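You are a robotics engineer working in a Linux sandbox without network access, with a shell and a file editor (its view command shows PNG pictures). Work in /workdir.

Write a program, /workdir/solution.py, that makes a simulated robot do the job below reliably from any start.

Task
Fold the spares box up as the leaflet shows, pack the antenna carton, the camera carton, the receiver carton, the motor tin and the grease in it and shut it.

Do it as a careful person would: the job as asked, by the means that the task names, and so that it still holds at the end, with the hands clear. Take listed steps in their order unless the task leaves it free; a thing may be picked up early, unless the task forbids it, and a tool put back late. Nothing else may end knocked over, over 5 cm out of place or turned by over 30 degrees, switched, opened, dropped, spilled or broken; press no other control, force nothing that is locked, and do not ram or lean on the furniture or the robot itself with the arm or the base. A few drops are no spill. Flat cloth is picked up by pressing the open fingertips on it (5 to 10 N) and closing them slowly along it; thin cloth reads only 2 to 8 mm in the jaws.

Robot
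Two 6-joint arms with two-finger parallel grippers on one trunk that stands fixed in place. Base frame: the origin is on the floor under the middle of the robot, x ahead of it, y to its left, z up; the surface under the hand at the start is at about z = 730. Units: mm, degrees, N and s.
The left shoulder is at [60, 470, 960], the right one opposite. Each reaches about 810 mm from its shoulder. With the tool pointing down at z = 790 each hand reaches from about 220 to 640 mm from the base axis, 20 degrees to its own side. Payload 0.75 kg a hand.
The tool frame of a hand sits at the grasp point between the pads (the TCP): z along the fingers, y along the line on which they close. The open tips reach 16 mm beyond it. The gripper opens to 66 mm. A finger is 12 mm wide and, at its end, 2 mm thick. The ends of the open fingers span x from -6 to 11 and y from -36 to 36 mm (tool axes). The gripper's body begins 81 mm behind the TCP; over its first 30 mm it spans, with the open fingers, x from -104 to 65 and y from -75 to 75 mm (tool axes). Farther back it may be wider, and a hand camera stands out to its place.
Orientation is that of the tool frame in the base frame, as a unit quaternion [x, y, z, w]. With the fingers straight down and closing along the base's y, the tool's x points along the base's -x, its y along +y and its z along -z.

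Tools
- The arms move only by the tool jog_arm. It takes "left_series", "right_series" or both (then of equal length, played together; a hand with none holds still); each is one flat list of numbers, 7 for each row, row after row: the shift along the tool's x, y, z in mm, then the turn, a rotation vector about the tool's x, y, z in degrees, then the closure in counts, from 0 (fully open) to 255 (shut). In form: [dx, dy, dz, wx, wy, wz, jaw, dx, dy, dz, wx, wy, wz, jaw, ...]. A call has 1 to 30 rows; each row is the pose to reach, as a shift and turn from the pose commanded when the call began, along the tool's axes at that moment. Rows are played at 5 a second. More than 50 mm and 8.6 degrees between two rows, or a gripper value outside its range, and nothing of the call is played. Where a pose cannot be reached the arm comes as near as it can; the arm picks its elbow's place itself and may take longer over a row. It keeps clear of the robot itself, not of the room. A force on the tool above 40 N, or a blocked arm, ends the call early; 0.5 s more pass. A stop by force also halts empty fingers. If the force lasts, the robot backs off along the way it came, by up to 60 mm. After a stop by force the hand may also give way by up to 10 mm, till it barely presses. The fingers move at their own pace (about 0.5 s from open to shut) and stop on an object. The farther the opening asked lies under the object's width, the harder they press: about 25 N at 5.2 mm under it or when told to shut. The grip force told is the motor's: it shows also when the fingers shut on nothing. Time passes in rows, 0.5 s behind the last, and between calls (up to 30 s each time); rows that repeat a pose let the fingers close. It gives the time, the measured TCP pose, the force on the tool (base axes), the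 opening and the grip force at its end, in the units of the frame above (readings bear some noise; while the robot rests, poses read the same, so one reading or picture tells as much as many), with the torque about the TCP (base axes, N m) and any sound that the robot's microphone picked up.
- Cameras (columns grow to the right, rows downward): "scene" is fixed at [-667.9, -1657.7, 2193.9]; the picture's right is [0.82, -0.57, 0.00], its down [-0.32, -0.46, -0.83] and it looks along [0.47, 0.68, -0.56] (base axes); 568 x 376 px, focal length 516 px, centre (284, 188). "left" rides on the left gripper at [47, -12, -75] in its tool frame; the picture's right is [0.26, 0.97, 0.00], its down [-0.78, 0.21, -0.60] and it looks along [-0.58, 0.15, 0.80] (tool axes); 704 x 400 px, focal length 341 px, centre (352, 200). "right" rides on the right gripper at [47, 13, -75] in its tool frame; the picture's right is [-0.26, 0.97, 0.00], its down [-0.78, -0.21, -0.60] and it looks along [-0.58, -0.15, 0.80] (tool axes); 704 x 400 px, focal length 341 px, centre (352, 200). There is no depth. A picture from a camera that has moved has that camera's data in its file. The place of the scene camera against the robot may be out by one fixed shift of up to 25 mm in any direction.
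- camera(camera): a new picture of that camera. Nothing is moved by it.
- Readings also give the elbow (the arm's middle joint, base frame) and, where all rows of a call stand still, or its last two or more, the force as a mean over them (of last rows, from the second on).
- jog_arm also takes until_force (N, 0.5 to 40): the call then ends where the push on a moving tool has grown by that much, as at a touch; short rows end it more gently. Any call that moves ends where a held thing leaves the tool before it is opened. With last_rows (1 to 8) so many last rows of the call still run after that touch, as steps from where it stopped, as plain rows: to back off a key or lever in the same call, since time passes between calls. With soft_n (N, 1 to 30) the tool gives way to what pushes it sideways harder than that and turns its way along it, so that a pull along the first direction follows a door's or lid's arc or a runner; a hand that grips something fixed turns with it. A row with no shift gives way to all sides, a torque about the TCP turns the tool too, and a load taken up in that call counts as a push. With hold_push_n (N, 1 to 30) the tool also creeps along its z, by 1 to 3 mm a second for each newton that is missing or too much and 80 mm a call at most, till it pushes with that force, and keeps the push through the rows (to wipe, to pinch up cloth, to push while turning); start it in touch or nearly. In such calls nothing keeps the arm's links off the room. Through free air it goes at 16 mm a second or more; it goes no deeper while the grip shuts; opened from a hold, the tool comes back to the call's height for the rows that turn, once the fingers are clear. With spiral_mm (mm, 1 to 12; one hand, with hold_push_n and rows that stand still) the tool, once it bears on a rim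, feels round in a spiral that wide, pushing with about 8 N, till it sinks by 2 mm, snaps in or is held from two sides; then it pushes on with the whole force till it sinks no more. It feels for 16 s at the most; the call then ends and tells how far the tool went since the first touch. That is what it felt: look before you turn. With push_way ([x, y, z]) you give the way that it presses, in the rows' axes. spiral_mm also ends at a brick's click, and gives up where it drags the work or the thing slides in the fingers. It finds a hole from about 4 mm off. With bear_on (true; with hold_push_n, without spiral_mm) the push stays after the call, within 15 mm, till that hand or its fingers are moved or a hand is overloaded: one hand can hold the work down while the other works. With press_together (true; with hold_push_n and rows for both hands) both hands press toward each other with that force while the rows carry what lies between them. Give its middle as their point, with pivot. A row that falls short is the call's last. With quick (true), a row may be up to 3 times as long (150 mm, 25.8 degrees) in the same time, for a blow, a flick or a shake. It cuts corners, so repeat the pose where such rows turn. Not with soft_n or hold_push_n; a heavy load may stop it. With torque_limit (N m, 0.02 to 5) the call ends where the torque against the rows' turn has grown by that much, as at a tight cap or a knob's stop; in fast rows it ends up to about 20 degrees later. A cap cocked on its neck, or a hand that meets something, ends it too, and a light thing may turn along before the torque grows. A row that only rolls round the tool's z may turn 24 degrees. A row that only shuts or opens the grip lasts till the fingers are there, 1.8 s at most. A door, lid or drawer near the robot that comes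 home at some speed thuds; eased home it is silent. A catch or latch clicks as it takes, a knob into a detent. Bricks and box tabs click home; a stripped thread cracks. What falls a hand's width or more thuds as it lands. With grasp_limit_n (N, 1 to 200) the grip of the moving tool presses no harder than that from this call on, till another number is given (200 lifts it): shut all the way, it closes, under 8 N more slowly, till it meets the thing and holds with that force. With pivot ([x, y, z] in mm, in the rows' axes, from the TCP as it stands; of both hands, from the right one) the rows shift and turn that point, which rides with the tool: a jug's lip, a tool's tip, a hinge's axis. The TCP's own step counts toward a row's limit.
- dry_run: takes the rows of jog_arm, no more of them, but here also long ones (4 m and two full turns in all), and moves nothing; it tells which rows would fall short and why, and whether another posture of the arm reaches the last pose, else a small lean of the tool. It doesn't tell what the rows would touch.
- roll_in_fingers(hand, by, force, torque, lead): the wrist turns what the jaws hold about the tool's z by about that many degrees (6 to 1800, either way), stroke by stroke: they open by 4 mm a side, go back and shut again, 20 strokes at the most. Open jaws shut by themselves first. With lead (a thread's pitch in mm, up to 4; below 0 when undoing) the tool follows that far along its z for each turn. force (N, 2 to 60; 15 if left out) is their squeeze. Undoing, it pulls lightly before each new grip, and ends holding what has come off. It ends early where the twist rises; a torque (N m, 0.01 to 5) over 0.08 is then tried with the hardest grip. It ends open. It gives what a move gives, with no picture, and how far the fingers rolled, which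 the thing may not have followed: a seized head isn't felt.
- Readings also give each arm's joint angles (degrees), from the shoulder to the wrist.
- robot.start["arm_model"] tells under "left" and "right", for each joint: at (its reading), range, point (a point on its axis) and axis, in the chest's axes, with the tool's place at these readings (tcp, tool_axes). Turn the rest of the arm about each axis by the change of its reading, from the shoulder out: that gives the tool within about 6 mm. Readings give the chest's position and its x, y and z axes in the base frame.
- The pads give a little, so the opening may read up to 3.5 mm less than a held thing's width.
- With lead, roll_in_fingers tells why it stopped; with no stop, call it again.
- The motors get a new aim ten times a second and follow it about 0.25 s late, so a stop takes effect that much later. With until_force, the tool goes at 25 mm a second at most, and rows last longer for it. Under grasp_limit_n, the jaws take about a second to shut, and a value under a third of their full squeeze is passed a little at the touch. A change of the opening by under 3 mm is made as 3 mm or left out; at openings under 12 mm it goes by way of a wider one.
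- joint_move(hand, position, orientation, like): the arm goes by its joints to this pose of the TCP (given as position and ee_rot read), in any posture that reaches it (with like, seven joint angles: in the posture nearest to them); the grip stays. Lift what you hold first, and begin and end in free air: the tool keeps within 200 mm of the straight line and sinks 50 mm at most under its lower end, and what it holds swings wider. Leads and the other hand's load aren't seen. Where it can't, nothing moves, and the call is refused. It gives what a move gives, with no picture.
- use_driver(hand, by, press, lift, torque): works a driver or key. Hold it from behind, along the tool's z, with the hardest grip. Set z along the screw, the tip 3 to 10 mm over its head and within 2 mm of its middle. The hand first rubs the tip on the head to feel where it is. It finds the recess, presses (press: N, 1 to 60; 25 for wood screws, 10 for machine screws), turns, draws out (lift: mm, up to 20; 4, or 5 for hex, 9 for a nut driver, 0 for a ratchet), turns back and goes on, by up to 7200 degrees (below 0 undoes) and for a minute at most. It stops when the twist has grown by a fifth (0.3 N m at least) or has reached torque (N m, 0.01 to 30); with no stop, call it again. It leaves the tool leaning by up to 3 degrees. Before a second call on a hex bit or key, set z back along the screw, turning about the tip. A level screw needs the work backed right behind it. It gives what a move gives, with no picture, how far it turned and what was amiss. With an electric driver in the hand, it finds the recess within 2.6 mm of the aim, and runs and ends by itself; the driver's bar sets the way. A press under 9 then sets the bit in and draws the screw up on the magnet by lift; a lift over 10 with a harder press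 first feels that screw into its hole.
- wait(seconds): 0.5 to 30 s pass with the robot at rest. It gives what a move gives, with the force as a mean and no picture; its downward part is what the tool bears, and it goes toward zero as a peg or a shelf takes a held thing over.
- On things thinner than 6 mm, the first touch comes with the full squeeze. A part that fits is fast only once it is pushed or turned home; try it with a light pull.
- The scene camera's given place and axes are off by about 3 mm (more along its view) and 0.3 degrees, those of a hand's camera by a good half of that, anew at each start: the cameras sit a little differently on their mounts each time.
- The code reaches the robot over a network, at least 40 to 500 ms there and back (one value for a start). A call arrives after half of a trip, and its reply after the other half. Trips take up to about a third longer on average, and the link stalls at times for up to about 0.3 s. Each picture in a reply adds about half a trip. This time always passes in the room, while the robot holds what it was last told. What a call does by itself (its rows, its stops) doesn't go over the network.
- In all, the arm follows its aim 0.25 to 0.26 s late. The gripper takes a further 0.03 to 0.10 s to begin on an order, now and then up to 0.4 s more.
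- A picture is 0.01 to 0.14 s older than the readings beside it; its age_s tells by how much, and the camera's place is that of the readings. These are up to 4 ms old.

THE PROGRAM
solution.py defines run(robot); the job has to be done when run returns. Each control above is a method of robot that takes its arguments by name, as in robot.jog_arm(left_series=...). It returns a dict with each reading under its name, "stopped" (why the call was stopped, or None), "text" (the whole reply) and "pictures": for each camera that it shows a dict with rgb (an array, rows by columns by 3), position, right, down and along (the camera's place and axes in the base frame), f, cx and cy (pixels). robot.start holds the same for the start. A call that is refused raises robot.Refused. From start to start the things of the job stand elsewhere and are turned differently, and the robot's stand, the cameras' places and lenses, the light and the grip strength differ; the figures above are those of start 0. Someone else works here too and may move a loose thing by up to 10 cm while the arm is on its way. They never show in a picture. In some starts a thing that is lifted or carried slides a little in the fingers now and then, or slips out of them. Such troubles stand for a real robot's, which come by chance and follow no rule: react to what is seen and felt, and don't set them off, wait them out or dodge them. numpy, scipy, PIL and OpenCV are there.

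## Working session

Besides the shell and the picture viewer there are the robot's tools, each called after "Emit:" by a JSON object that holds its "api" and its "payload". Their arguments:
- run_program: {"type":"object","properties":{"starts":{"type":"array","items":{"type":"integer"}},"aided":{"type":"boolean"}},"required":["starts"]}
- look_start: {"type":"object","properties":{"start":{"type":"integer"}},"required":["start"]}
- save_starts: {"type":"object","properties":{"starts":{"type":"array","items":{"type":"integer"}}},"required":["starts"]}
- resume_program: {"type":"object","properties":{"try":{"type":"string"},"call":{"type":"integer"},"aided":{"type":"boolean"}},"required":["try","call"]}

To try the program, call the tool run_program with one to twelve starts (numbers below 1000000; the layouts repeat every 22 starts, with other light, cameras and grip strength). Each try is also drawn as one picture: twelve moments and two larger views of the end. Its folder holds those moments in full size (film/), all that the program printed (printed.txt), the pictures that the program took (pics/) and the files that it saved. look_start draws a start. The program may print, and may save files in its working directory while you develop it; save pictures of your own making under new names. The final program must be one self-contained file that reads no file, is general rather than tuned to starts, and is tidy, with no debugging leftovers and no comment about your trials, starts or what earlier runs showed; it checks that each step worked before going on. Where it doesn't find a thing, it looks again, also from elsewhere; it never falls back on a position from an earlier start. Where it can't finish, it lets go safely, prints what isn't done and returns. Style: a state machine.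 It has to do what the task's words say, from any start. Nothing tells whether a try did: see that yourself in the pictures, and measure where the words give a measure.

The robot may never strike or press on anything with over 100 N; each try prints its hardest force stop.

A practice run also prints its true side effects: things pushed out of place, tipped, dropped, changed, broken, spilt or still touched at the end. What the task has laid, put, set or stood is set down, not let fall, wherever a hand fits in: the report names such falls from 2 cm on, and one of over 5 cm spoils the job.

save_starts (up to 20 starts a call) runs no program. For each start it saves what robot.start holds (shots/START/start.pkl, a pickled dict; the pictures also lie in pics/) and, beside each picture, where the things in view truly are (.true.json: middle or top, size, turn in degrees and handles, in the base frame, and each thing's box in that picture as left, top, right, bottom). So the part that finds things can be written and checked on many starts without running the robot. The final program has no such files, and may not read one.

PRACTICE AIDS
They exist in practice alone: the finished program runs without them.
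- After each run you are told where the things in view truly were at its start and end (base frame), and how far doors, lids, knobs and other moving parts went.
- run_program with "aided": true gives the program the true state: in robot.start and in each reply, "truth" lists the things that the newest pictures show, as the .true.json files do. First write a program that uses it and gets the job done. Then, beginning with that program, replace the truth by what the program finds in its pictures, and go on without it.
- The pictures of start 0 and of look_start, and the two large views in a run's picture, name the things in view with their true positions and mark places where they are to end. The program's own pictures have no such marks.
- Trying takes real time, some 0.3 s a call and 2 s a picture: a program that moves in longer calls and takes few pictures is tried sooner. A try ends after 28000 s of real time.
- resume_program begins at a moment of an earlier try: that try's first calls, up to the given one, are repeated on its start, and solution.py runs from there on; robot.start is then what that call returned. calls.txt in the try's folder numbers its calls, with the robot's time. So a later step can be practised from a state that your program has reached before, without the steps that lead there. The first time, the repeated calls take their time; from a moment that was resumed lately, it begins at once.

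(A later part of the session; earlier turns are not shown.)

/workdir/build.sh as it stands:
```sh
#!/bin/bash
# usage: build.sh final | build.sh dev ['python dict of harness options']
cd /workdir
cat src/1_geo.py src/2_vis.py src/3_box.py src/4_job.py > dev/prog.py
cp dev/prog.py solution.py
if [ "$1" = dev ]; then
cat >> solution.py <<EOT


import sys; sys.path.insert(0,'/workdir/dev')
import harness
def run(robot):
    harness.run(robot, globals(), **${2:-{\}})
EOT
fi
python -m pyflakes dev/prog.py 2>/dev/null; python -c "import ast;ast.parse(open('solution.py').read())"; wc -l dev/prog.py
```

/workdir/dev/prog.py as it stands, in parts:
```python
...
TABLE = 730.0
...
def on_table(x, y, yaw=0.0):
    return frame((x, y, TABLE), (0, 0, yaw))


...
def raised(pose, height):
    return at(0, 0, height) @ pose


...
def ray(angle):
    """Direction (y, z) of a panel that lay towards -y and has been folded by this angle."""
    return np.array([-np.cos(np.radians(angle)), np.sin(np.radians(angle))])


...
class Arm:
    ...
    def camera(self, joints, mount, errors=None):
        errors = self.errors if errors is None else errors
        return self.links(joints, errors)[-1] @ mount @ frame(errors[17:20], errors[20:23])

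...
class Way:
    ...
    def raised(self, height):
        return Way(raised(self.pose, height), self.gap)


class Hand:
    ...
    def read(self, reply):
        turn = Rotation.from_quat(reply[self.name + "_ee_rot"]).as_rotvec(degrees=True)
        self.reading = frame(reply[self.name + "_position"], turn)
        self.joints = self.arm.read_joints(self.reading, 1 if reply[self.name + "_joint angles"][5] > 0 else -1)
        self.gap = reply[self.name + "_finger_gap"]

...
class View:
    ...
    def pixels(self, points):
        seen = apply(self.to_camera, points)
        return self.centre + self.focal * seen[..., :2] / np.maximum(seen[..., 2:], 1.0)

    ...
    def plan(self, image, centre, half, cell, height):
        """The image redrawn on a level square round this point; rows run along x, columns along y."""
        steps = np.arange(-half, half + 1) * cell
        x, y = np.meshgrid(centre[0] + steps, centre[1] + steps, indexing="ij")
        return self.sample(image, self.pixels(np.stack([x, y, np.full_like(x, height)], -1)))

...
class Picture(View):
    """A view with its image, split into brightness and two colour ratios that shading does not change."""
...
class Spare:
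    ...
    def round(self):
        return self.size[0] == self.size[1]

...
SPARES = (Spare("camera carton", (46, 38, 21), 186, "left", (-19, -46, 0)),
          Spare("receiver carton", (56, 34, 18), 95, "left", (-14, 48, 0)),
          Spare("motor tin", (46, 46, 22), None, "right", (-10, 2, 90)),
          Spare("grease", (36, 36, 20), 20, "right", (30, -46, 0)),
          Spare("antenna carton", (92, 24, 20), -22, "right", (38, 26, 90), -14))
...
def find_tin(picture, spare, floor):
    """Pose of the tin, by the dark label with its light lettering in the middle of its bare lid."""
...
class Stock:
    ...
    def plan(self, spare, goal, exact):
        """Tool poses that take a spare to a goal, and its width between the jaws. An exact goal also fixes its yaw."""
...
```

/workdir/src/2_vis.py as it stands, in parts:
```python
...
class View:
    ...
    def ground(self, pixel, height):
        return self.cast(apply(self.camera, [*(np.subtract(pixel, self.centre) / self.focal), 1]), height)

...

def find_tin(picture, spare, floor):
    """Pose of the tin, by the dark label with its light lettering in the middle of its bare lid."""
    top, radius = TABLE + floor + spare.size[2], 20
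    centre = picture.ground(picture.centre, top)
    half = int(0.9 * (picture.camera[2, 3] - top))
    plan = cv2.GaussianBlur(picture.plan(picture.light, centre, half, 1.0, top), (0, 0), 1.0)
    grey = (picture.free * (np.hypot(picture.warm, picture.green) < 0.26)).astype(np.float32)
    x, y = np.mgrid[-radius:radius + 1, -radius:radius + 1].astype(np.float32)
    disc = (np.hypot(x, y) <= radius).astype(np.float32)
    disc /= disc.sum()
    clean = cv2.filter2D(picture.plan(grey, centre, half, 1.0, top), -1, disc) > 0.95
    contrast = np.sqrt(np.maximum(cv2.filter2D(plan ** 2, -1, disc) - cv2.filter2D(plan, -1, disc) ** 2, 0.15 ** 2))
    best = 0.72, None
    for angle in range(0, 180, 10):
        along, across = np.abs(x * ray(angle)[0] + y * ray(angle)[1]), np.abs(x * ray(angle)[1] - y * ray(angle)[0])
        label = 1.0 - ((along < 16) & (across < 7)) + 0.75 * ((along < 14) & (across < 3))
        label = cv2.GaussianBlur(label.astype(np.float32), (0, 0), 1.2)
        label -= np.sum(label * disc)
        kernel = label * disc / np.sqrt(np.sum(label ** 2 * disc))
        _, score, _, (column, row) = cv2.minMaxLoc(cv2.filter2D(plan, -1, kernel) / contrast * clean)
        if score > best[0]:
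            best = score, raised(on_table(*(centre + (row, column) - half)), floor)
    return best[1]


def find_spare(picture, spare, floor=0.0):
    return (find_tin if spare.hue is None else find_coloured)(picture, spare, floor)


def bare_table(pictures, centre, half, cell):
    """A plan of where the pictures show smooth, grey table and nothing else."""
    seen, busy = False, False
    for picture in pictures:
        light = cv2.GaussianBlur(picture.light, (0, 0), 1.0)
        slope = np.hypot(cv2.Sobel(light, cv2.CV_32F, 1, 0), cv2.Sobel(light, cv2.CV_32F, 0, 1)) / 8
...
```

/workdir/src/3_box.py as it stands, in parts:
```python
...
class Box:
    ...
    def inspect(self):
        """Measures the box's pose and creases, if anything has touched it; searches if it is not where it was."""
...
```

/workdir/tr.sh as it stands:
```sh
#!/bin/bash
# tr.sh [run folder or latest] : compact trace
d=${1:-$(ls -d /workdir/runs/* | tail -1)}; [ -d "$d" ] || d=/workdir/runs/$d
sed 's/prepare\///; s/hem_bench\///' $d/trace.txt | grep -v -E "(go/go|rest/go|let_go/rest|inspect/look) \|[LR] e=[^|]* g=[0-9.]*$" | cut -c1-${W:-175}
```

Emit:
{"api": "resume_program", "payload": {"try": "055_start0", "call": 273, "aided": true}}

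```text
start 0: the program ran to its end; ended at 1131 s after 242 calls; force stops 0; side effects: none; picture: runs/057_start0/film.png
truly, at the start (base frame, mm): spares box middle [375.0, 87.0, 731.0], turned -68.0 degrees; antenna carton middle [629.0, -168.0, 740.0], turned -55.0 degrees; spares box inside top [377.0, 87.0, 733.0], turned -68.0 degrees; camera carton middle [567.0, 302.0, 740.0], turned 47.0 degrees; receiver carton middle [573.0, 422.0, 739.0], turned 50.0 degrees; motor tin middle [317.0, -136.0, 741.0], turned 135.0 degrees; grease middle [564.0, -16.0, 740.0], turned 156.0 degrees; spares box left back ear middle [413.0, 219.0, 731.0], turned to 0.0 degrees (shut 90.0, open 0.0); spares box left side middle [335.0, 188.0, 731.0], turned to 0.0 degrees (shut 90.0, open 0.0); spares box left lid wing middle [494.0, 239.0, 731.0], turned to 0.0 degrees (shut 90.0, open 0.0); spares box left front ear middle [255.0, 156.0, 731.0], turned to -0.0 degrees (shut 90.0, open 0.0); spares box back wall middle [454.0, 118.0, 731.0], turned to -0.0 degrees (shut 90.0, open 0.0); spares box lid middle [527.0, 147.0, 731.0], turned to -0.0 degrees (shut 90.0, open 0.0); spares box front wall middle [297.0, 56.0, 731.0], turned to -0.0 degrees (shut 90.0, open 0.0); spares box lid flap middle [597.0, 174.0, 731.0], turned to 0.0 degrees (shut 90.0, open 0.0); spares box wall top middle [273.0, 46.0, 731.0], turned to -0.0 degrees (shut 90.0, open 0.0)
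truly, at the end (base frame, mm): spares box middle [326.0, -30.0, 731.0], turned 1.0 degrees; spares box inside top [326.0, -29.0, 733.0], turned 1.0 degrees; race tray middle [368.0, -330.0, 742.0], turned -90.0 degrees; spares box wall top middle [327.0, -89.0, 777.0], turned to 87.0 degrees (shut 90.0, open 0.0); spares box front wall middle [327.0, -92.0, 754.0], turned to 89.3 degrees (shut 90.0, open 0.0); spares box inner wall middle [327.0, -85.0, 755.0], turned to 92.1 degrees (shut 90.0, open 0.0); spares box left front ear middle [269.0, -90.0, 754.0], turned to 89.6 degrees (shut 90.0, open 0.0); spares box lid flap middle [327.0, -81.0, 753.0], turned to 84.1 degrees (shut 90.0, open 0.0); spares box back wall middle [325.0, 32.0, 754.0], turned to 87.4 degrees (shut 90.0, open 0.0); spares box lid middle [326.0, -23.0, 774.0], turned to 95.5 degrees (shut 90.0, open 0.0); spares box left back ear middle [264.0, 27.0, 754.0], turned to 89.4 degrees (shut 90.0, open 0.0); spares box left side middle [239.0, -32.0, 754.0], turned to 89.7 degrees (shut 90.0, open 0.0); spares box left lid wing middle [244.0, -27.0, 757.0], turned to 91.5 degrees (shut 90.0, open 0.0); spares box right side middle [413.0, -29.0, 754.0], turned to 89.8 degrees (shut 90.0, open 0.0); spares box right lid wing middle [408.0, -23.0, 757.0], turned to 91.0 degrees (shut 90.0, open 0.0)
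truly, parts that move: spares box left back ear turns from 90 (shut) to 0 (open) degrees: 0 at the start, 0 to 94 on the way, 89.4 at the end; spares box left side turns from 90 (shut) to 0 (open) degrees: 0 at the start, 0 to 90.1 on the way, 89.7 at the end; spares box left lid wing turns from 90 (shut) to 0 (open) degrees: 0 at the start, 0 to 172 on the way, 91.5 at the end; spares box left front ear turns from 90 (shut) to 0 (open) degrees: -0 at the start, -0 to 90 on the way, 89.6 at the end; spares box back wall turns from 90 (shut) to 0 (open) degrees: -0 at the start, -0.2 to 90.7 on the way, 87.4 at the end; spares box lid turns from 90 (shut) to 0 (open) degrees: -0 at the start, -0.3 to 95.5 on the way, 95.5 at the end; spares box front wall turns from 90 (shut) to 0 (open) degrees: -0 at the start, -0 to 90.5 on the way, 89.3 at the end; spares box lid flap turns from 90 (shut) to 0 (open) degrees: 0 at the start, 0 to 132.2 on the way, 84.1 at the end
#514 The box is folded, packed and shut.
DONE t=1131 HEM2 FLA3 WIN3 PAC7 SHU3
```

```bash
cd /workdir && ./tr.sh
```

```text
resumed /workdir/runs/056_start0/ckpt.pkl 273
== HEM 0 at call 273
  #275 fit n=149 share=0.90 0.2s err=[2.7 -4.2 0.1] LBE:98/91 RBE:98/91 FW:28/30 WT:40/37 IW:0/1
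#280 643s lock_hem/prepare |L e=[1.0 -2.2 1.0] F=[-6 8 29] g=0.0 box=[328 -66 731]@89
  #282 fit n=152 share=0.87 0.0s err=[3.3 -3.7 -0.1] LBE:98/91 RBE:98/91 WT:40/37
#286 656s lock_hem/roll_hem |R e=[1.0 1.4 3.5] F=[-3 -4 6] g=35.9 IW=37 WT=97 RS=90 LS=90 FW=88 RFE=90 LFE=90
#287 657s lock_hem |R e=[2.5 -1.6 4.1] F=[-6 -9 7] g=30.1 IW=55
#288 659s lock_hem |R e=[2.8 -1.5 4.6] F=[1 2 10] g=25.3 IW=60 FW=90
#289 660s lock_hem |R e=[2.9 -1.5 5.4] F=[2 3 7] g=20.7 IW=80 WT=82 RS=89 LS=89
#290 661s lock_hem |R e=[2.9 -2.4 6.2] F=[-1 -2 10] g=14.0 IW=100 WT=71
#291 663s lock_hem |R e=[2.9 -3.9 5.8] F=[0 -0 8] g=8.5 IW=109
#292 664s lock_hem |R e=[3.0 -3.9 5.8] F=[1 -1 10] g=8.5 WT=72
#293 665s lock_hem |R e=[3.1 -2.9 5.6] F=[-6 -10 15] g=8.5 IW=106 WT=74
#294 666s lock_hem |R e=[3.3 -3.0 5.3] F=[-7 -11 15] g=8.7 IW=103 WT=77
#295 667s lock_hem |R e=[3.3 -3.0 4.7] F=[3 4 2] g=8.7
#296 669s lock_hem |R e=[2.6 -3.4 1.0] F=[1 -0 -7] g=9.0 HEARD click, click IW=101 WT=80
#297 672s lock_hem |R e=[1.9 -1.9 0.5] F=[0 0 -5] g=23.9 IW=100 FW=90
#298 673s lock_hem |R e=[0.4 -1.8 0.4] F=[1 2 4] g=0.0
#299 676s lock_hem |R e=[1.2 -0.5 0.2] F=[0 1 -4] g=0.0 IW=92 WT=87
== HEM 1 at call 299
  #301 fit n=167 share=0.95 0.1s err=[2.2 -4.7 0.2] LS:85/89 LFE:84/90 RFE:84/90 LBE:98/91 RBE:98/91 WT:90/87 IW:89/92
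== FLAP 0 at call 301
#306 692s flap/prepare |R e=[1.6 2.0 1.1] F=[-4 -8 28] g=0.0
  #308 fit n=158 share=0.76 0.0s err=[2.4 -4.0 0.4] LS:86/89 LFE:84/90 RFE:84/90 LBE:98/91 RBE:98/91 WT:90/87 IW:89/92
#312 701s flap/pry |L e=[-1.9 -0.3 4.8] F=[-14 13 24] g=18.9
#313 703s flap/pry/push_on |L e=[-0.8 -1.9 0.6] F=[-5 19 5] g=21.2 |R e=[1.8 1.9 1.2] F=[-5 -19 27] g=0.0
#314 706s flap/pry/push_on |L e=[-10.6 -18.3 5.7] F=[5 -4 -5] g=18.4 |R e=[1.6 3.5 1.1] F=[0 -8 24] g=0.0 FLAP=3
#315 708s flap/pry/push_on |L e=[-0.6 -1.3 1.3] F=[6 -3 -4] g=18.4 |R e=[1.6 3.8 1.1] F=[-2 -5 27] g=0.0
#318 715s flap/sweep |L e=[-7.2 -7.9 -1.5] F=[-4 3 3] g=0.0
#319 718s flap/sweep |L e=[-1.1 -1.2 -0.2] F=[6 -3 -6] g=0.0
== FLAP 1 at call 319
  #321 fit n=150 share=0.74 0.2s err=[3.2 -3.9 0.6] LS:86/89 LFE:84/90 RFE:84/90 LBE:98/91 RBE:98/91 WT:90/87 IW:89/92 FLAP:37/2
#325 727s flap/pry |L e=[-0.6 -0.6 4.8] F=[-11 10 18] g=18.9
#326 730s flap/pry/push_on |L e=[-2.6 -2.3 0.8] F=[-7 23 6] g=21.4 |R e=[1.7 3.7 1.1] F=[-4 -16 26] g=0.0
#327 732s flap/pry/push_on |L e=[-7.5 -12.0 1.7] F=[7 -2 -10] g=18.6 |R e=[1.6 4.6 1.2] F=[1 -4 23] g=0.0 box=[329 -64 732]@89 FLAP=67
#328 735s flap/pry/push_on |L e=[-1.0 -1.9 2.2] F=[6 -3 -7] g=18.4 |R e=[1.6 4.7 1.0] F=[-1 -3 26] g=0.0 FLAP=32
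#331 742s flap/sweep |L e=[-1.6 -4.7 -2.3] F=[-3 4 4] g=0.0 FLAP=132
#332 745s flap/sweep |L e=[-1.0 0.8 -1.5] F=[5 -3 -5] g=0.0 FLAP=68
== FLAP 2 at call 332
  #334 fit n=148 share=0.76 0.2s err=[2.7 -4.6 0.9] LS:86/89 LFE:84/90 RFE:84/90 LBE:98/91 RBE:98/91 WT:90/87 IW:89/92 FLAP:70/68
== WINGS 0 at call 334
#338 761s bring/carry/go |R e=[-2.6 0.5 -3.0] F=[1 0 2] g=35.9
#339 762s bring/carry/go |R e=[-0.0 -1.4 -2.9] F=[4 8 -3] g=35.9
#340 762s bring/carry/go |R e=[0.1 0.9 0.5] F=[1 1 -4] g=35.9
#341 765s bring/carry |R e=[0.3 0.1 0.1] F=[-1 -2 5] g=2.1 box=[331 -64 732]@89
#342 769s bring/carry |R e=[0.7 0.4 3.4] F=[-8 -7 2] g=2.3 box=[467 -1 733]@179/1
#343 772s bring/carry |R e=[0.4 -0.7 -1.7] F=[1 1 -4] g=29.9 box=[468 -1 731]@179
  #346 fit n=170 share=0.99 0.0s err=[-3.1 -3.5 0.8] LFE:84/90 RFE:84/90 LBE:98/91 RBE:98/91 WT:90/87 IW:89/92
#351 790s wing/prepare |L e=[1.0 -0.9 0.7] F=[-2 5 25] g=0.0
  #353 fit n=132 share=0.98 0.0s err=[-3.2 -4.4 0.9] LFE:84/90 RFE:84/90 LBE:98/91 RBE:98/91 WT:90/87 IW:89/92
#357 799s wing/pry |R e=[-1.1 -1.1 3.8] F=[-6 -11 17] g=32.0
#358 801s wing/pry/push_on |L e=[1.0 -1.0 0.9] F=[-4 15 28] g=0.0 |R e=[-1.3 1.3 0.3] F=[-2 -20 4] g=33.1
#359 804s wing/pry/push_on |L e=[0.7 -1.8 0.7] F=[-2 12 26] g=0.0 |R e=[-1.4 7.9 6.4] F=[8 0 -0] g=31.1 LW=63
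#360 806s wing/pry/push_on |L e=[0.8 -1.9 0.8] F=[-2 4 26] g=0.0 |R e=[-1.3 0.7 0.5] F=[4 6 -3] g=30.4 LW=29
#364 815s wing/sweep |R e=[-1.9 0.5 0.1] F=[-6 -11 18] g=13.8 LW=172
#365 819s wing/sweep |R e=[0.6 0.7 0.8] F=[2 3 -5] g=48.8 LW=93
== WINGS 1 at call 365
  #367 fit n=125 share=1.00 0.2s err=[-2.5 -4.5 0.9] LFE:84/90 RFE:84/90 LBE:98/91 RBE:98/91 WT:90/87 IW:89/92 LW:90/93
#374 837s wing/prepare |R e=[1.6 2.4 0.6] F=[-1 -4 23] g=0.0
  #376 fit n=129 share=1.00 0.1s err=[-3.7 -2.0 0.6] LFE:84/90 RFE:84/90 LBE:98/91 RBE:98/91 WT:90/87 IW:89/92
#379 846s wing/pry |L e=[2.2 -2.6 4.5] F=[-5 7 14] g=30.6
#380 847s wing/pry/push_on |L e=[1.0 -1.1 0.6] F=[-3 20 6] g=32.9 |R e=[1.6 2.3 0.5] F=[-4 -14 28] g=0.0
#381 850s wing/pry/push_on |L e=[0.7 -6.8 5.6] F=[4 3 4] g=31.1 |R e=[1.7 2.8 0.5] F=[-4 -12 27] g=0.0 RW=61
#382 852s wing/pry/push_on |L e=[1.1 -0.0 -1.1] F=[6 -6 -4] g=30.1 |R e=[1.7 2.8 0.5] F=[-1 -4 27] g=0.0 RW=27
#385 861s wing/sweep |L e=[-2.9 -0.5 0.2] F=[-5 10 16] g=14.0 RW=172
#386 865s wing/sweep |L e=[-0.5 0.7 -0.5] F=[-0 -0 -6] g=51.1 RW=92
== WINGS 2 at call 386
  #388 fit n=146 share=1.00 0.4s err=[-3.4 -1.8 0.5] LFE:84/90 RFE:84/90 LBE:98/91 RBE:98/91 WT:91/87 IW:89/92 RW:90/92
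== PACK 0 at call 388
#392 882s bring/carry/go |R e=[0.9 -1.4 -2.1] F=[2 1 3] g=36.3
#393 883s bring/carry/go |R e=[1.1 -1.5 -2.1] F=[-1 -1 -3] g=36.3
#394 884s bring/carry/go |R e=[-0.5 -0.7 -1.4] F=[-0 1 -4] g=36.3
#395 886s bring/carry |R e=[0.1 1.4 1.0] F=[2 2 6] g=2.1 box=[468 1 731]@180
#396 891s bring/carry |R e=[0.7 2.7 2.8] F=[-2 -7 1] g=1.8 box=[328 -28 733]@89/1
#397 893s bring/carry |R e=[-1.1 1.7 0.8] F=[0 1 -5] g=29.9
  #400 fit n=229 share=0.98 0.1s err=[3.0 -4.5 0.4] LFE:84/90 RFE:83/90 LBE:98/91 RBE:95/91 WT:91/87 IW:89/92 LW:89/92
#401 905s move/take/go |L e=[0.5 2.6 0.9] F=[2 -1 4] g=63.7
  #402 camera carton [571 306 730] err=[4.1 3.9] 0
#403 907s move/take/go |L e=[1.7 0.6 0.7] F=[2 -0 1] g=53.8
#404 908s move/take/go |L e=[0.7 0.9 -1.1] F=[12 -1 -2] g=53.8
#405 908s move/take/go |L e=[-1.9 0.4 -4.0] F=[15 -3 -3] g=53.8
#406 909s move/take |L e=[-1.1 -1.3 2.0] F=[-5 1 2] g=53.8
#407 912s move/take |L e=[-1.3 -1.4 1.4] F=[-4 1 4] g=37.0
#408 913s move |L e=[-1.8 -0.9 -2.0] F=[1 -0 -5] g=37.0 camera=[567 302 781]@47
#409 918s move |L e=[-2.4 -0.7 2.5] F=[-8 12 1] g=37.0 camera=[370 -46 801]@89
#410 919s move |L e=[1.8 0.4 0.4] F=[2 -2 3] g=37.0 camera=[374 -45 769]@89
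#411 921s move |L e=[0.3 1.2 1.7] F=[-8 11 7] g=37.0 box=[328 -29 731]@89 camera=[373 -44 744]@89
#412 923s move |L e=[0.7 3.1 -4.9] F=[1 -2 -5] g=43.9
#413 928s move/locate/look |L e=[1.7 1.0 0.5] F=[-10 12 0] g=66.0
  #414 camera carton [379 -43 733] err=[5.1 1.4] 0
== PACK 1 at call 414
#415 932s move/take/go |L e=[-0.7 2.5 0.9] F=[1 -0 2] g=66.0
  #416 receiver carton [576 426 730] err=[3.4 4.4] -1
#417 934s move/take/go |L e=[0.2 2.1 0.3] F=[1 -1 2] g=50.1
#418 935s move/take/go |L e=[-1.2 0.5 -1.6] F=[-6 0 2] g=50.1
#419 936s move/take/go |L e=[-0.3 -0.4 -3.0] F=[10 -1 -3] g=50.1
#420 937s move/take |L e=[-0.6 -1.5 1.0] F=[-2 1 2] g=50.1
#421 939s move/take |L e=[-0.4 -1.6 -0.2] F=[-1 -0 5] g=32.4
#422 940s move |L e=[-0.6 -1.8 -2.2] F=[-0 -0 -5] g=32.4 receiver=[573 421 780]@49
#423 947s move |L e=[-0.7 -1.2 1.9] F=[-6 12 0] g=32.4 receiver=[278 -41 801]@90
#424 948s move |L e=[0.1 -0.2 -1.1] F=[1 -3 3] g=32.4 receiver=[279 -40 767]@90
#425 950s move |L e=[-0.0 1.9 0.3] F=[-4 11 6] g=32.4 receiver=[278 -38 742]@90
#426 952s move |L e=[0.2 1.4 -3.3] F=[1 -1 -5] g=40.5 box=[325 -32 732]@89 receiver=[276 -38 742]@89
#427 957s move/locate/look |L e=[-0.2 0.6 -4.1] F=[6 -13 -2] g=63.5
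  #428 receiver carton [281 -37 733] err=[4.6 1.4] 1
== PACK 2 at call 428
#429 961s take/rest/go |L e=[-0.1 0.8 3.1] F=[6 -4 -1] g=63.5 camera=[372 -46 743]@89
#430 963s move/take/go |R e=[-1.9 0.3 -3.2] F=[-4 -1 2] g=66.0
  #431 motor tin [513 -336 730] err=[5.1 2.0] 0
#432 965s move/take/go |R e=[2.1 1.9 2.2] F=[1 1 2] g=62.1
#433 966s move/take/go |R e=[-0.2 0.5 0.1] F=[-0 0 2] g=62.1
#434 967s move/take |R e=[0.4 0.2 -0.3] F=[1 1 3] g=62.1
#435 969s move/take |R e=[0.4 -0.0 -1.0] F=[4 2 8] g=44.4
#436 970s move |R e=[1.1 -0.2 -2.2] F=[0 -0 -5] g=44.4 motor=[509 -338 780]@135/1
#437 975s move |R e=[-0.7 1.6 0.7] F=[-4 -8 1] g=44.4 motor=[325 -37 798]@134
#438 976s move |R e=[-0.2 -0.8 -0.7] F=[0 1 3] g=44.4 motor=[325 -39 766]@134
#439 977s move |R e=[0.4 -0.3 3.9] F=[-2 -3 11] g=44.4 motor=[326 -38 744]@134
#440 980s move |R e=[-0.1 -1.0 -2.6] F=[0 1 -4] g=52.4
#441 982s move/locate/look |R e=[0.1 0.9 0.6] F=[-7 -9 -0] g=66.0
  #442 motor tin [329 -37 733] err=[2.9 2.0] 0
== PACK 3 at call 442
#443 988s move/take/go |R e=[-0.4 -1.1 -1.2] F=[0 0 3] g=66.0
  #444 grease [339 -468 730] err=[5.0 -0.9] 0
#445 990s move/take/go |R e=[-0.5 0.2 1.0] F=[1 0 3] g=52.2
#446 991s move/take |R e=[-2.2 -0.0 -2.3] F=[-2 0 3] g=52.2
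#447 993s move/take |R e=[-2.0 -0.2 -2.5] F=[1 0 3] g=35.0 grease=[332 -467 740]@156
#448 994s move |R e=[2.2 -0.3 0.1] F=[-0 -0 -4] g=35.0 grease=[336 -467 786]@156/1
#449 1000s move |R e=[-3.5 0.2 -0.4] F=[-4 -5 2] g=35.0 grease=[371 2 799]@156
#450 1001s move |R e=[-0.0 -1.3 -2.5] F=[-2 -3 2] g=35.0 grease=[374 1 767]@155/1
#451 1002s move |R e=[1.1 0.2 0.7] F=[-0 -0 2] g=35.0 grease=[375 3 743]@155/1
#452 1005s move |R e=[2.1 -0.2 -2.4] F=[1 1 -4] g=42.1 box=[328 -32 731]@89 receiver=[279 -38 742]@89 motor=[328 -39 744]@134 grease=[377 2 743]@154 camera=[374 -46 743]@89
#453 1009s move/locate/look |R e=[1.9 0.3 -3.1] F=[9 10 -2] g=66.0
  #454 grease [380 5 733] err=[3.2 3.4] 0
== PACK 4 at call 454
#455 1014s move/take/go |R e=[1.5 0.5 4.1] F=[1 -1 3] g=66.0
  #456 antenna carton [507 -444 730] err=[4.5 3.6] -1
#457 1015s move/take/go |R e=[1.0 -1.0 0.8] F=[0 0 2] g=40.2
#458 1016s move/take/go |R e=[0.8 -0.1 -0.1] F=[1 0 3] g=40.2
#459 1017s move/take |R e=[-0.6 0.3 -1.2] F=[1 -1 2] g=40.2
#460 1019s move/take |R e=[-0.9 -0.2 -2.5] F=[2 -0 6] g=22.5
#461 1021s move |R e=[-0.3 0.0 -2.8] F=[1 0 -5] g=22.5 antenna=[503 -448 783]@-55/1
#462 1026s move |R e=[-3.4 -0.3 1.5] F=[-6 -10 -0] g=22.5 antenna=[302 10 801]@-1/1
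#463 1028s move |R e=[1.7 -2.3 -2.8] F=[-4 -5 2] g=22.5 antenna=[307 8 766]@-1/1
#464 1029s move |R e=[2.6 -0.8 1.2] F=[-0 -3 5] g=22.5 antenna=[307 9 744]@-1/1
#465 1031s move |R e=[2.7 0.3 -2.5] F=[1 1 -4] g=29.7
#466 1034s move/locate/look |R e=[0.6 0.1 2.0] F=[-2 -4 1] g=65.8
  #467 antenna carton [311 10 733] err=[3.7 1.7] 1
== PACK 5 at call 467
#468 1036s move/take/go |R e=[-0.3 -0.8 -9.1] F=[3 6 -1] g=65.8
  #469 antenna carton [311 10 733] err=[3.8 1.5] 1
#470 1038s move/take/go |R e=[4.4 1.6 7.0] F=[1 1 3] g=40.0
#471 1038s move/take/go |R e=[0.3 0.6 0.1] F=[0 0 2] g=40.0
#472 1040s move/take |R e=[-1.8 1.6 2.9] F=[-1 -1 6] g=39.8
#473 1042s move/take |R e=[-2.2 0.8 0.6] F=[-0 -0 6] g=22.5
#474 1043s move |R e=[-2.7 -1.0 -3.4] F=[1 1 -5] g=22.5 box=[327 -34 731]@88 antenna=[307 6 783]@-1/1 receiver=[278 -40 742]@89 motor=[326 -41 744]@134 grease=[376 0 743]@154 
#475 1045s move |R e=[-1.3 -1.0 -1.4] F=[-1 -1 -3] g=22.5 antenna=[303 9 798]@-2/1
#476 1046s move |R e=[-1.5 -1.8 0.8] F=[-0 -0 2] g=22.5 antenna=[303 8 769]@-1
#477 1047s move |R e=[-0.9 -0.7 1.4] F=[-1 -3 4] g=22.5 antenna=[304 10 743]@-1
#478 1050s move |R e=[-0.4 -0.3 -4.1] F=[1 1 -5] g=29.7
#479 1052s move/locate/look |R e=[0.3 0.2 1.7] F=[2 3 1] g=65.5
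  #480 antenna carton [306 10 733] err=[3.5 1.3] 1
== PACK 6 at call 480
== SHUT 0 at call 480
#485 1062s raise_back/back_the_box |R e=[0.9 1.1 0.8] F=[-3 -4 4] g=0.0 box=[327 -28 731]@89 antenna=[304 15 743]@-1 receiver=[278 -34 742]@89 motor=[327 -36 744]@134 grease=[
#489 1069s raise_back/crease_back |L e=[4.9 0.2 1.2] F=[-0 3 3] g=2.1 FW=90 FLAP=67
#490 1072s raise_back/crease_back |L e=[4.3 2.7 7.5] F=[-5 10 -0] g=1.8 box=[332 -26 735]@90/3 antenna=[307 16 749]@1/3 receiver=[283 -34 746]@91/3 motor=[332 -34 747]@136/3 g
#491 1074s raise_back/crease_back |L e=[1.9 2.6 0.1] F=[5 -5 -3] g=2.1 box=[331 -27 733]@91/1 antenna=[306 15 744]@1/1 receiver=[282 -35 744]@91/1 motor=[331 -35 745]@136/1 gr
#492 1077s raise_back/crease_back |L e=[0.8 2.0 -0.3] F=[0 1 -6] g=23.9 box=[332 -27 731]@90 receiver=[282 -35 742]@91 LID=1
== SHUT 1 at call 492
#493 1079s inspect/look |L e=[-0.7 1.6 2.8] F=[-5 9 -1] g=66.0 BW=16
  #494 fit n=231 share=0.97 0.2s err=[2.5 -3.7 0.5] LFE:84/90 RFE:83/90 LBE:98/91 RBE:95/91 WT:91/87 IW:89/92 BW:15/16 LID:1/1 LW:89/92
#500 1092s shut/back_the_box |R e=[0.8 -0.3 0.5] F=[-3 -4 4] g=0.0
#504 1102s shut |L e=[-2.8 30.2 34.1] F=[0 -0 4] g=47.1 BW=91 LID=9
#505 1105s shut |L e=[-3.7 -0.8 -4.9] F=[-1 5 2] g=61.2 box=[330 -28 731]@91 antenna=[304 14 743]@2 receiver=[281 -37 742]@92 motor=[330 -37 744]@137 grease=[376 8 743]@157 LI
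#506 1108s shut |L e=[-4.0 -1.3 -4.3] F=[0 0 -1] g=61.2 |R e=[0.0 0.5 -0.6] F=[1 -1 -5] g=0.0
#507 1111s shut |L e=[-6.7 -2.1 -3.7] F=[-5 11 7] g=58.9 |R e=[0.7 0.7 1.2] F=[2 -4 2] g=0.0 box=[327 -30 731]@92 antenna=[302 12 743]@2 receiver=[279 -39 742]@92 motor=[327 -
#508 1112s shut |L e=[-8.1 -2.1 -6.6] F=[1 0 4] g=58.9 |R e=[-2.4 0.1 -0.9] F=[5 4 -6] g=0.0 receiver=[277 -39 742]@92 LID=88 FLAP=90
#509 1113s shut |L e=[-8.2 -2.2 -2.7] F=[-6 8 12] g=56.1 antenna=[301 10 743]@3 BW=91 RBE=94 LBE=94 LID=93 FLAP=88
#510 1117s shut |L e=[-2.2 3.7 -5.0] F=[6 -7 -4] g=66.0 BW=87 RBE=89 LID=96 camera=[372 -43 743]@92 FLAP=84 RW=91
#511 1120s let_go/rest/go |L e=[-1.3 1.2 -0.8] F=[6 -4 -1] g=66.0 LW=92
== SHUT 2 at call 512
#513 1127s inspect/look |L e=[-1.5 -0.5 -1.5] F=[-7 15 -2] g=66.0 LBE=89
  #514 fit n=195 share=0.97 0.5s err=[0.4 -4.0 0.5] LFE:84/90 RFE:85/90 LBE:98/89 RBE:95/89 WT:91/87 IW:89/92 BW:87/87 LID:90/96 FLAP:88/84 LW:89/92
PRINT The box is folded, packed and shut.
END DONE t=1131 HEM2 FLA3 WIN3 PAC7 SHU3
```

View /workdir/runs/057_start0/film.png

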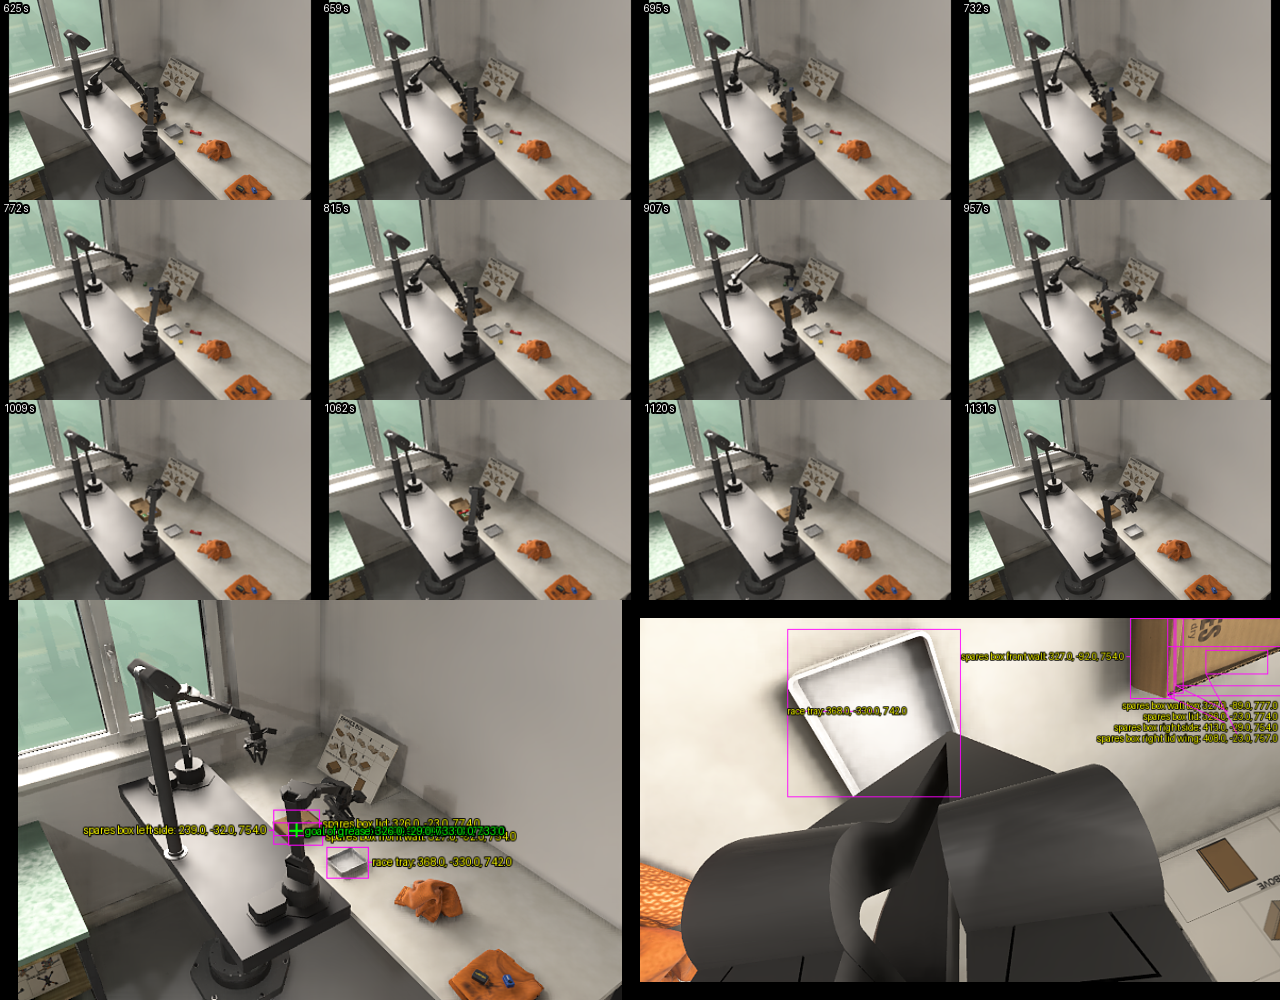

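```bash
cd /workdir
cat > dev/shots.py <<'E'
import sys,pickle,glob,numpy as np,cv2
sys.path.insert(0,'/workdir/dev')
import prog as P
def load(run):
    out=[]
    for s in pickle.load(open(f'/workdir/runs/{run}/shots.pkl','rb')):
        s['run']=run; s['file']=f"/workdir/runs/{run}/im_{s['n']:03d}.png"; out.append(s)
    return out
def pic(s):
    rgb=cv2.imread(s['file'])[...,::-1]
    p=P.Picture(s['camera'],s['lens'],[],rgb,s['white'])
    p.free=np.unpackbits(s['free'])[:rgb.shape[0]*rgb.shape[1]].reshape(rgb.shape[:2])
    p.usable=p.usable*p.free; p.card=p.card*p.free; p.rgb=rgb
    return p
def montage(ims,cols=2,fn='/workdir/dev/v.png',scale=1):
    h=max(i.shape[0] for i in ims); w=max(i.shape[1] for i in ims)
    M=np.zeros((h*((len(ims)+cols-1)//cols),w*cols,3),np.uint8)
    for k,i in enumerate(ims): M[k//cols*h:k//cols*h+i.shape[0],k%cols*w:k%cols*w+i.shape[1]]=i
    cv2.imwrite(fn,cv2.resize(M,None,fx=scale,fy=scale,interpolation=cv2.INTER_AREA)[...,::-1])
E
ls runs/054_start19 | head -50 | tr '\n' ' '; python - <<'E'
import sys; sys.path.insert(0,'/workdir/dev')
from shots import *
ims=[]
for run in ('054_start19','054_start8'):
    for s in load(run):
        if 'survey' in s['where']:
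            p=pic(s); im=np.ascontiguousarray(p.rgb); t=s['T'].get('motor tin')
            if t: cv2.circle(im,p.pixels(np.array([*t['centre'][:2],752.])).astype(int).tolist(),45,(255,0,0),1)
            r=P.find_tin(p,P.SPARES[2],0); print(run,s['n'],s['name'],t and t['centre'],None if r is None else r[:2,3].round())
            if r is not None: cv2.circle(im,p.pixels(r[:3,3]+(0,0,22)).astype(int).tolist(),35,(0,255,0),1)
            if s['name']=='right' or r is not None: ims.append(im)
montage(ims[:6])
E
```

```text
calls.txt ckpt.pkl film film.png im_005.png im_007.png im_009.png im_011.png im_013.png im_015.png im_017.png im_020.png im_023.png im_025.png im_027.png im_029.png im_031.png im_033.png im_036.png im_039.png im_041.png im_044.png im_046.png im_049.png im_057.png im_065.png im_073.png im_085.png im_087.png im_099.png im_102.png im_111.png im_120.png im_127.png im_141.png im_150.png im_165.png im_172.png im_179.png pics printed.txt shots.pkl solution.py trace.txt 054_start19 39 right [402.0, -124.0, 741.0] None
054_start19 41 right [402.0, -124.0, 741.0] [ 360. -340.]
054_start19 44 left [402.0, -124.0, 741.0] None
054_start19 46 left [402.0, -124.0, 741.0] [351. 619.]
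054_start8 37 right [405.0, -130.0, 741.0] [ 408. -135.]
054_start8 39 right [405.0, -130.0, 741.0] [ 313. -342.]
054_start8 42 left [405.0, -130.0, 741.0] None
054_start8 44 left [405.0, -130.0, 741.0] [350. 616.]
054_start8 47 right [405.0, -130.0, 741.0] [ 409. -136.]
```

View /workdir/dev/v.png

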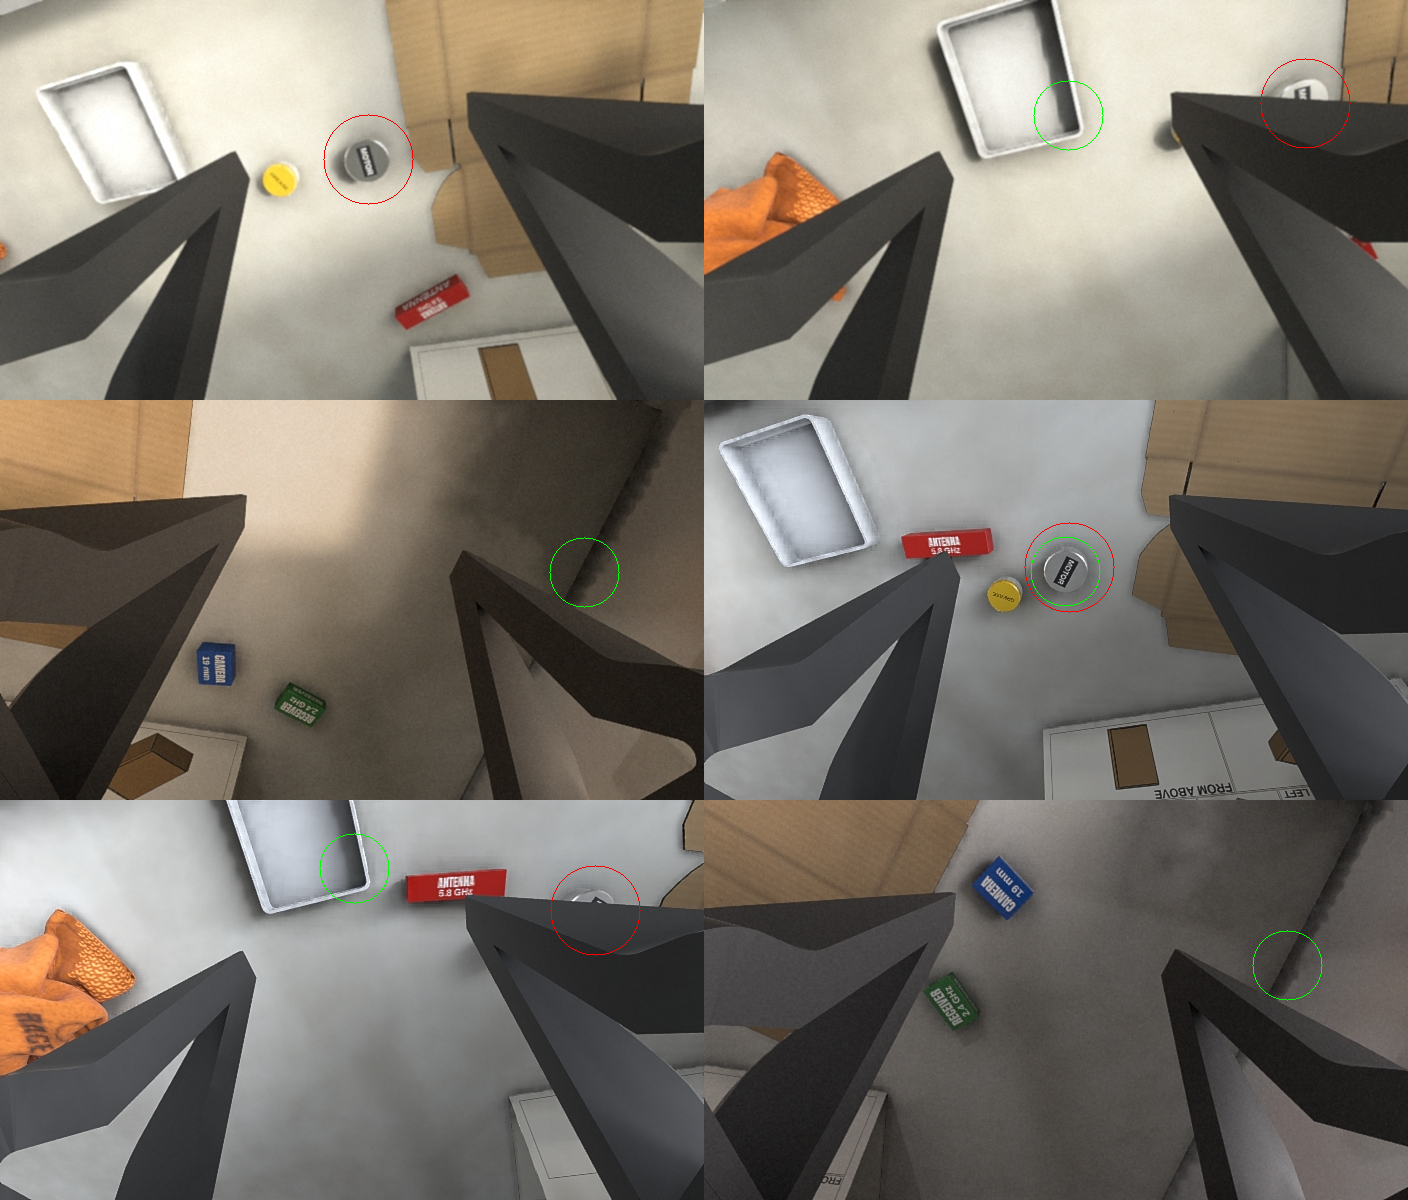

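```bash
cd /workdir && python - <<'E'
import sys; sys.path.insert(0,'/workdir/dev')
from shots import *
ims=[];data=[]
for run in ('054_start19','054_start8','054_start0','057_start0'):
    for s in load(run):
        t=s['T'].get('motor tin')
        if not t or 'calib' in s['where'] or 'find' in s['where']: continue
        p=pic(s); top=t['centre'][2]+11; c=np.array(t['centre'][:2])+(4,0)
        if p.plan(p.free,c,22,1.0,top).mean()<0.9: continue
        im=p.plan(np.ascontiguousarray(p.rgb),c,80,0.5,top).copy()
        cv2.putText(im,f"{run[-2:]}:{s['n']} {np.linalg.norm(p.camera[:3,3]-(*c,top)):.0f}",(2,10),0,0.35,(255,0,0)); ims.append(im)
print(len(ims)); montage(ims[:40],8)
E
ls shots | head -30 | tr '\n' ' '; sed -n 1,40p dev/data.py
```

```text
20
0 1 10 11 12 13 14 15 16 17 18 19 2 20 21 3 4 5 6 7 8 9 import pickle,glob,cv2,numpy as np
from vis import *
from lib import meas,fmt,SHORT
def log(name): return pickle.load(open(f'/workdir/runs/{name}/log.pkl','rb'))
def pics(L,white=None):
    white={} if white is None else white
    for e in L:
        for c,p in e['pics'].items():
            if c=='scene': continue
            p=dict(p); p['rgb']=cv2.imread(p['file'])[...,::-1].copy()
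            P=Picture(p,meas(e['last'],c),e['last'][c+'_finger_gap'],white.get(c)); white.setdefault(c,P.white); P.name=c; P.e=e; P.n=e['n']; P.raw=p
            q0=np.array(e['last'][c+'_joint angles'])[[0,1,3,4,5,6]]; P.q=ik(c,P.hand,q0)
            yield P
def flatbox(things):
    U={'spares box':0,'spares box lid':163.6,'spares box lid flap':238.5,'spares box inner wall':-135.5,'spares box back wall':84.5,'spares box front wall':-84,'spares box wall top':-110.2}
    u=np.array([U[n] for n in U if n in things]); p=np.array([things[n]['centre'][:2] for n in U if n in things])
    d=((u-u.mean())[:,None]*(p-p.mean(0))).sum(0); d/=np.linalg.norm(d)
    return T([*(p.mean(0)-u.mean()*d),730],Rz(np.degrees(np.arctan2(d[1],d[0]))))
def draw(P,model,M,ang={},fit=None):
    im=P.rgb.copy(); idx,x,n,_=outline(P,model,M,ang)
    for a in x: cv2.circle(im,tuple(np.round(a).astype(int)),1,(255,0,0),-1)
    if fit:
        for a,r in zip(fit['tgt'],fit['r']): im[int(round(a[1]))%400,int(round(a[0]))%704]=(0,255,0) if abs(r)<1.5 else (0,0,255)
    return im[::-1,::-1].copy()
def montage(ims,cols=2,sc=1,name='v.png'):
    ims=[cv2.resize(i,None,fx=sc,fy=sc,interpolation=cv2.INTER_AREA) for i in ims]
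    while len(ims)%cols: ims.append(np.zeros_like(ims[0]))
    cv2.imwrite('/workdir/dev/'+name,np.vstack([np.hstack(ims[i:i+cols]) for i in range(0,len(ims),cols)])[...,::-1])
```

View /workdir/dev/v.png

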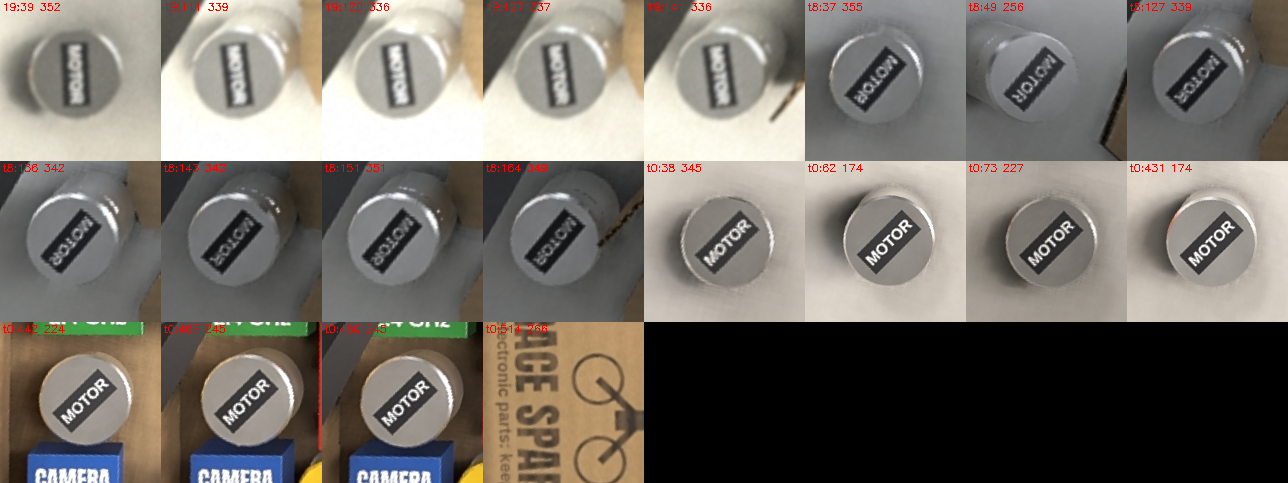

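```bash
cd /workdir && python - <<'E'
p='src/2_vis.py'; s=open(p).read()
old=s[s.index("def find_tin("):s.index("def find_spare(")]
new='''def find_tin(picture, spare, floor):
    """Pose of the tin, by its lid: evenly grey, with a dark label whose middle is light with lettering."""
    def mean(image, mask):
        return cv2.filter2D(image, -1, mask.astype(np.float32) / mask.sum())

    top = TABLE + floor + spare.size[2]
    centre, half = picture.ground(picture.centre, top), int(0.9 * (picture.camera[2, 3] - top))
    light = picture.plan(picture.light, centre, half, 1.0, top)
    grey = (picture.free * (np.hypot(picture.warm, picture.green) < 0.3)).astype(np.float32)
    x, y = np.mgrid[-19:20, -19:20]
    disc = np.hypot(x, y) <= 19.5
    clean = mean(picture.plan(grey, centre, half, 1.0, top), disc) > 0.9
    best = 0.1, None
    for angle in range(0, 180, 6):
        along, across = np.abs(x * ray(angle)[0] + y * ray(angle)[1]), x * ray(angle)[1] - y * ray(angle)[0]
        metal = disc & (np.abs(across) > 9)
        lid, lettering = mean(light, metal), mean(light, (along < 13) & (np.abs(across) < 2.5))
        border = np.maximum(*(mean(light, (along < 15) & (np.abs(across - side) < 0.9)) for side in (-5.3, 5.3)))
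        mottle = np.sqrt(np.maximum(mean(light ** 2, metal) - lid ** 2, 0))
        _, score, _, (column, row) = cv2.minMaxLoc((np.minimum(lid, lettering) - border - 2 * mottle) * clean)
        if score > best[0]:
            best = score, angle, np.array([row, column])
    if best[1] is None:
        return None
    _, angle, cell = best
    along, across = np.abs(x * ray(angle)[0] + y * ray(angle)[1]), np.abs(x * ray(angle)[1] - y * ray(angle)[0])
    label = disc * (1.0 - ((along < 16.5) & (across < 6.8)) + ((along < 14) & (across < 3))) + ~disc
    window = picture.plan(picture.light, centre + cell - half, 27, 1.0, top)
    row, column = cv2.minMaxLoc(cv2.matchTemplate(window, label.astype(np.float32), cv2.TM_CCOEFF_NORMED,
                                                  mask=disc.astype(np.float32)))[3][::-1]
    return raised(on_table(*(centre + cell - half + (row - 8, column - 8))), floor)


'''
s=s.replace(old,new)
open(p,'w').write(s)
E
./build.sh dev; cat > dev/tintest.py <<'E'
import sys,time; sys.path.insert(0,'/workdir/dev')
from shots import *
import inspect
src=inspect.getsource(P.find_tin).replace("best = 0.1, None","best = 0.01, None").replace("    if best[1] is None","    SC[0]=best[0]\n    if best[1] is None")
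P.SC=[0]; exec(src,P.__dict__)
pos=[];neg=[];miss=[]
for run in sys.argv[1:]:
    for s in load(run):
        t=s['T'].get('motor tin')
        if not t or ('calib' in s['where'] and s['n']%3): continue
        p=pic(s); top=t['centre'][2]+11; c=np.array(t['centre'][:2])
        vis=p.plan(p.free,c+(3,0),22,1.0,top).mean()
        t0=time.time(); r=P.find_tin(p,P.SPARES[2],3*(top>753.5)); dt=time.time()-t0
        if r is not None and np.linalg.norm(r[:2,3]-c)<25: pos.append(f"{run[-2:]}:{s['n']}={P.SC[0]:.2f}{(r[:2,3]-c).round().astype(int)}")
        elif r is not None: neg.append((round(P.SC[0],2),run[-2:],s['n']))
        if vis>0.95 and not (r is not None and np.linalg.norm(r[:2,3]-c)<25): miss.append((run[-2:],s['n']))
print(' '.join(pos)); print(sorted(neg)[::-1][:12]); print(miss,dt)
E
python dev/tintest.py 054_start19 054_start8 054_start0 057_start0
```

```text
1631 dev/prog.py
19:36=0.71[-7 -2] 19:39=0.45[ 1 -2] 19:99=0.06[ 7 -2] 19:111=0.57[ 2 -2] 19:120=0.58[ 1 -2] 19:127=0.57[ 2 -2] 19:141=0.59[ 2 -2] t8:37=0.89[ 3 -5] t8:47=0.82[ 3 -5] t8:49=0.39[ 3 -6] t8:63=0.55[ 4 -5] t8:127=0.98[ 4 -6] t8:136=0.93[ 4 -4] t8:143=0.82[ 4 -4] t8:151=0.78[ 4 -5] t8:164=0.86[ 4 -4] t0:38=0.69[5 1] t0:62=0.74[5 1] t0:73=0.79[5 2] t0:431=0.74[5 2] t0:442=0.72[3 2] t0:454=0.61[4 2] t0:467=0.79[4 2] t0:469=0.56[3 2] t0:480=0.83[4 2]
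[(0.04, 't0', 40), (0.03, 't8', 39)]
[('19', 9), ('t8', 9), ('t0', 514)] 1.9155237674713135
```

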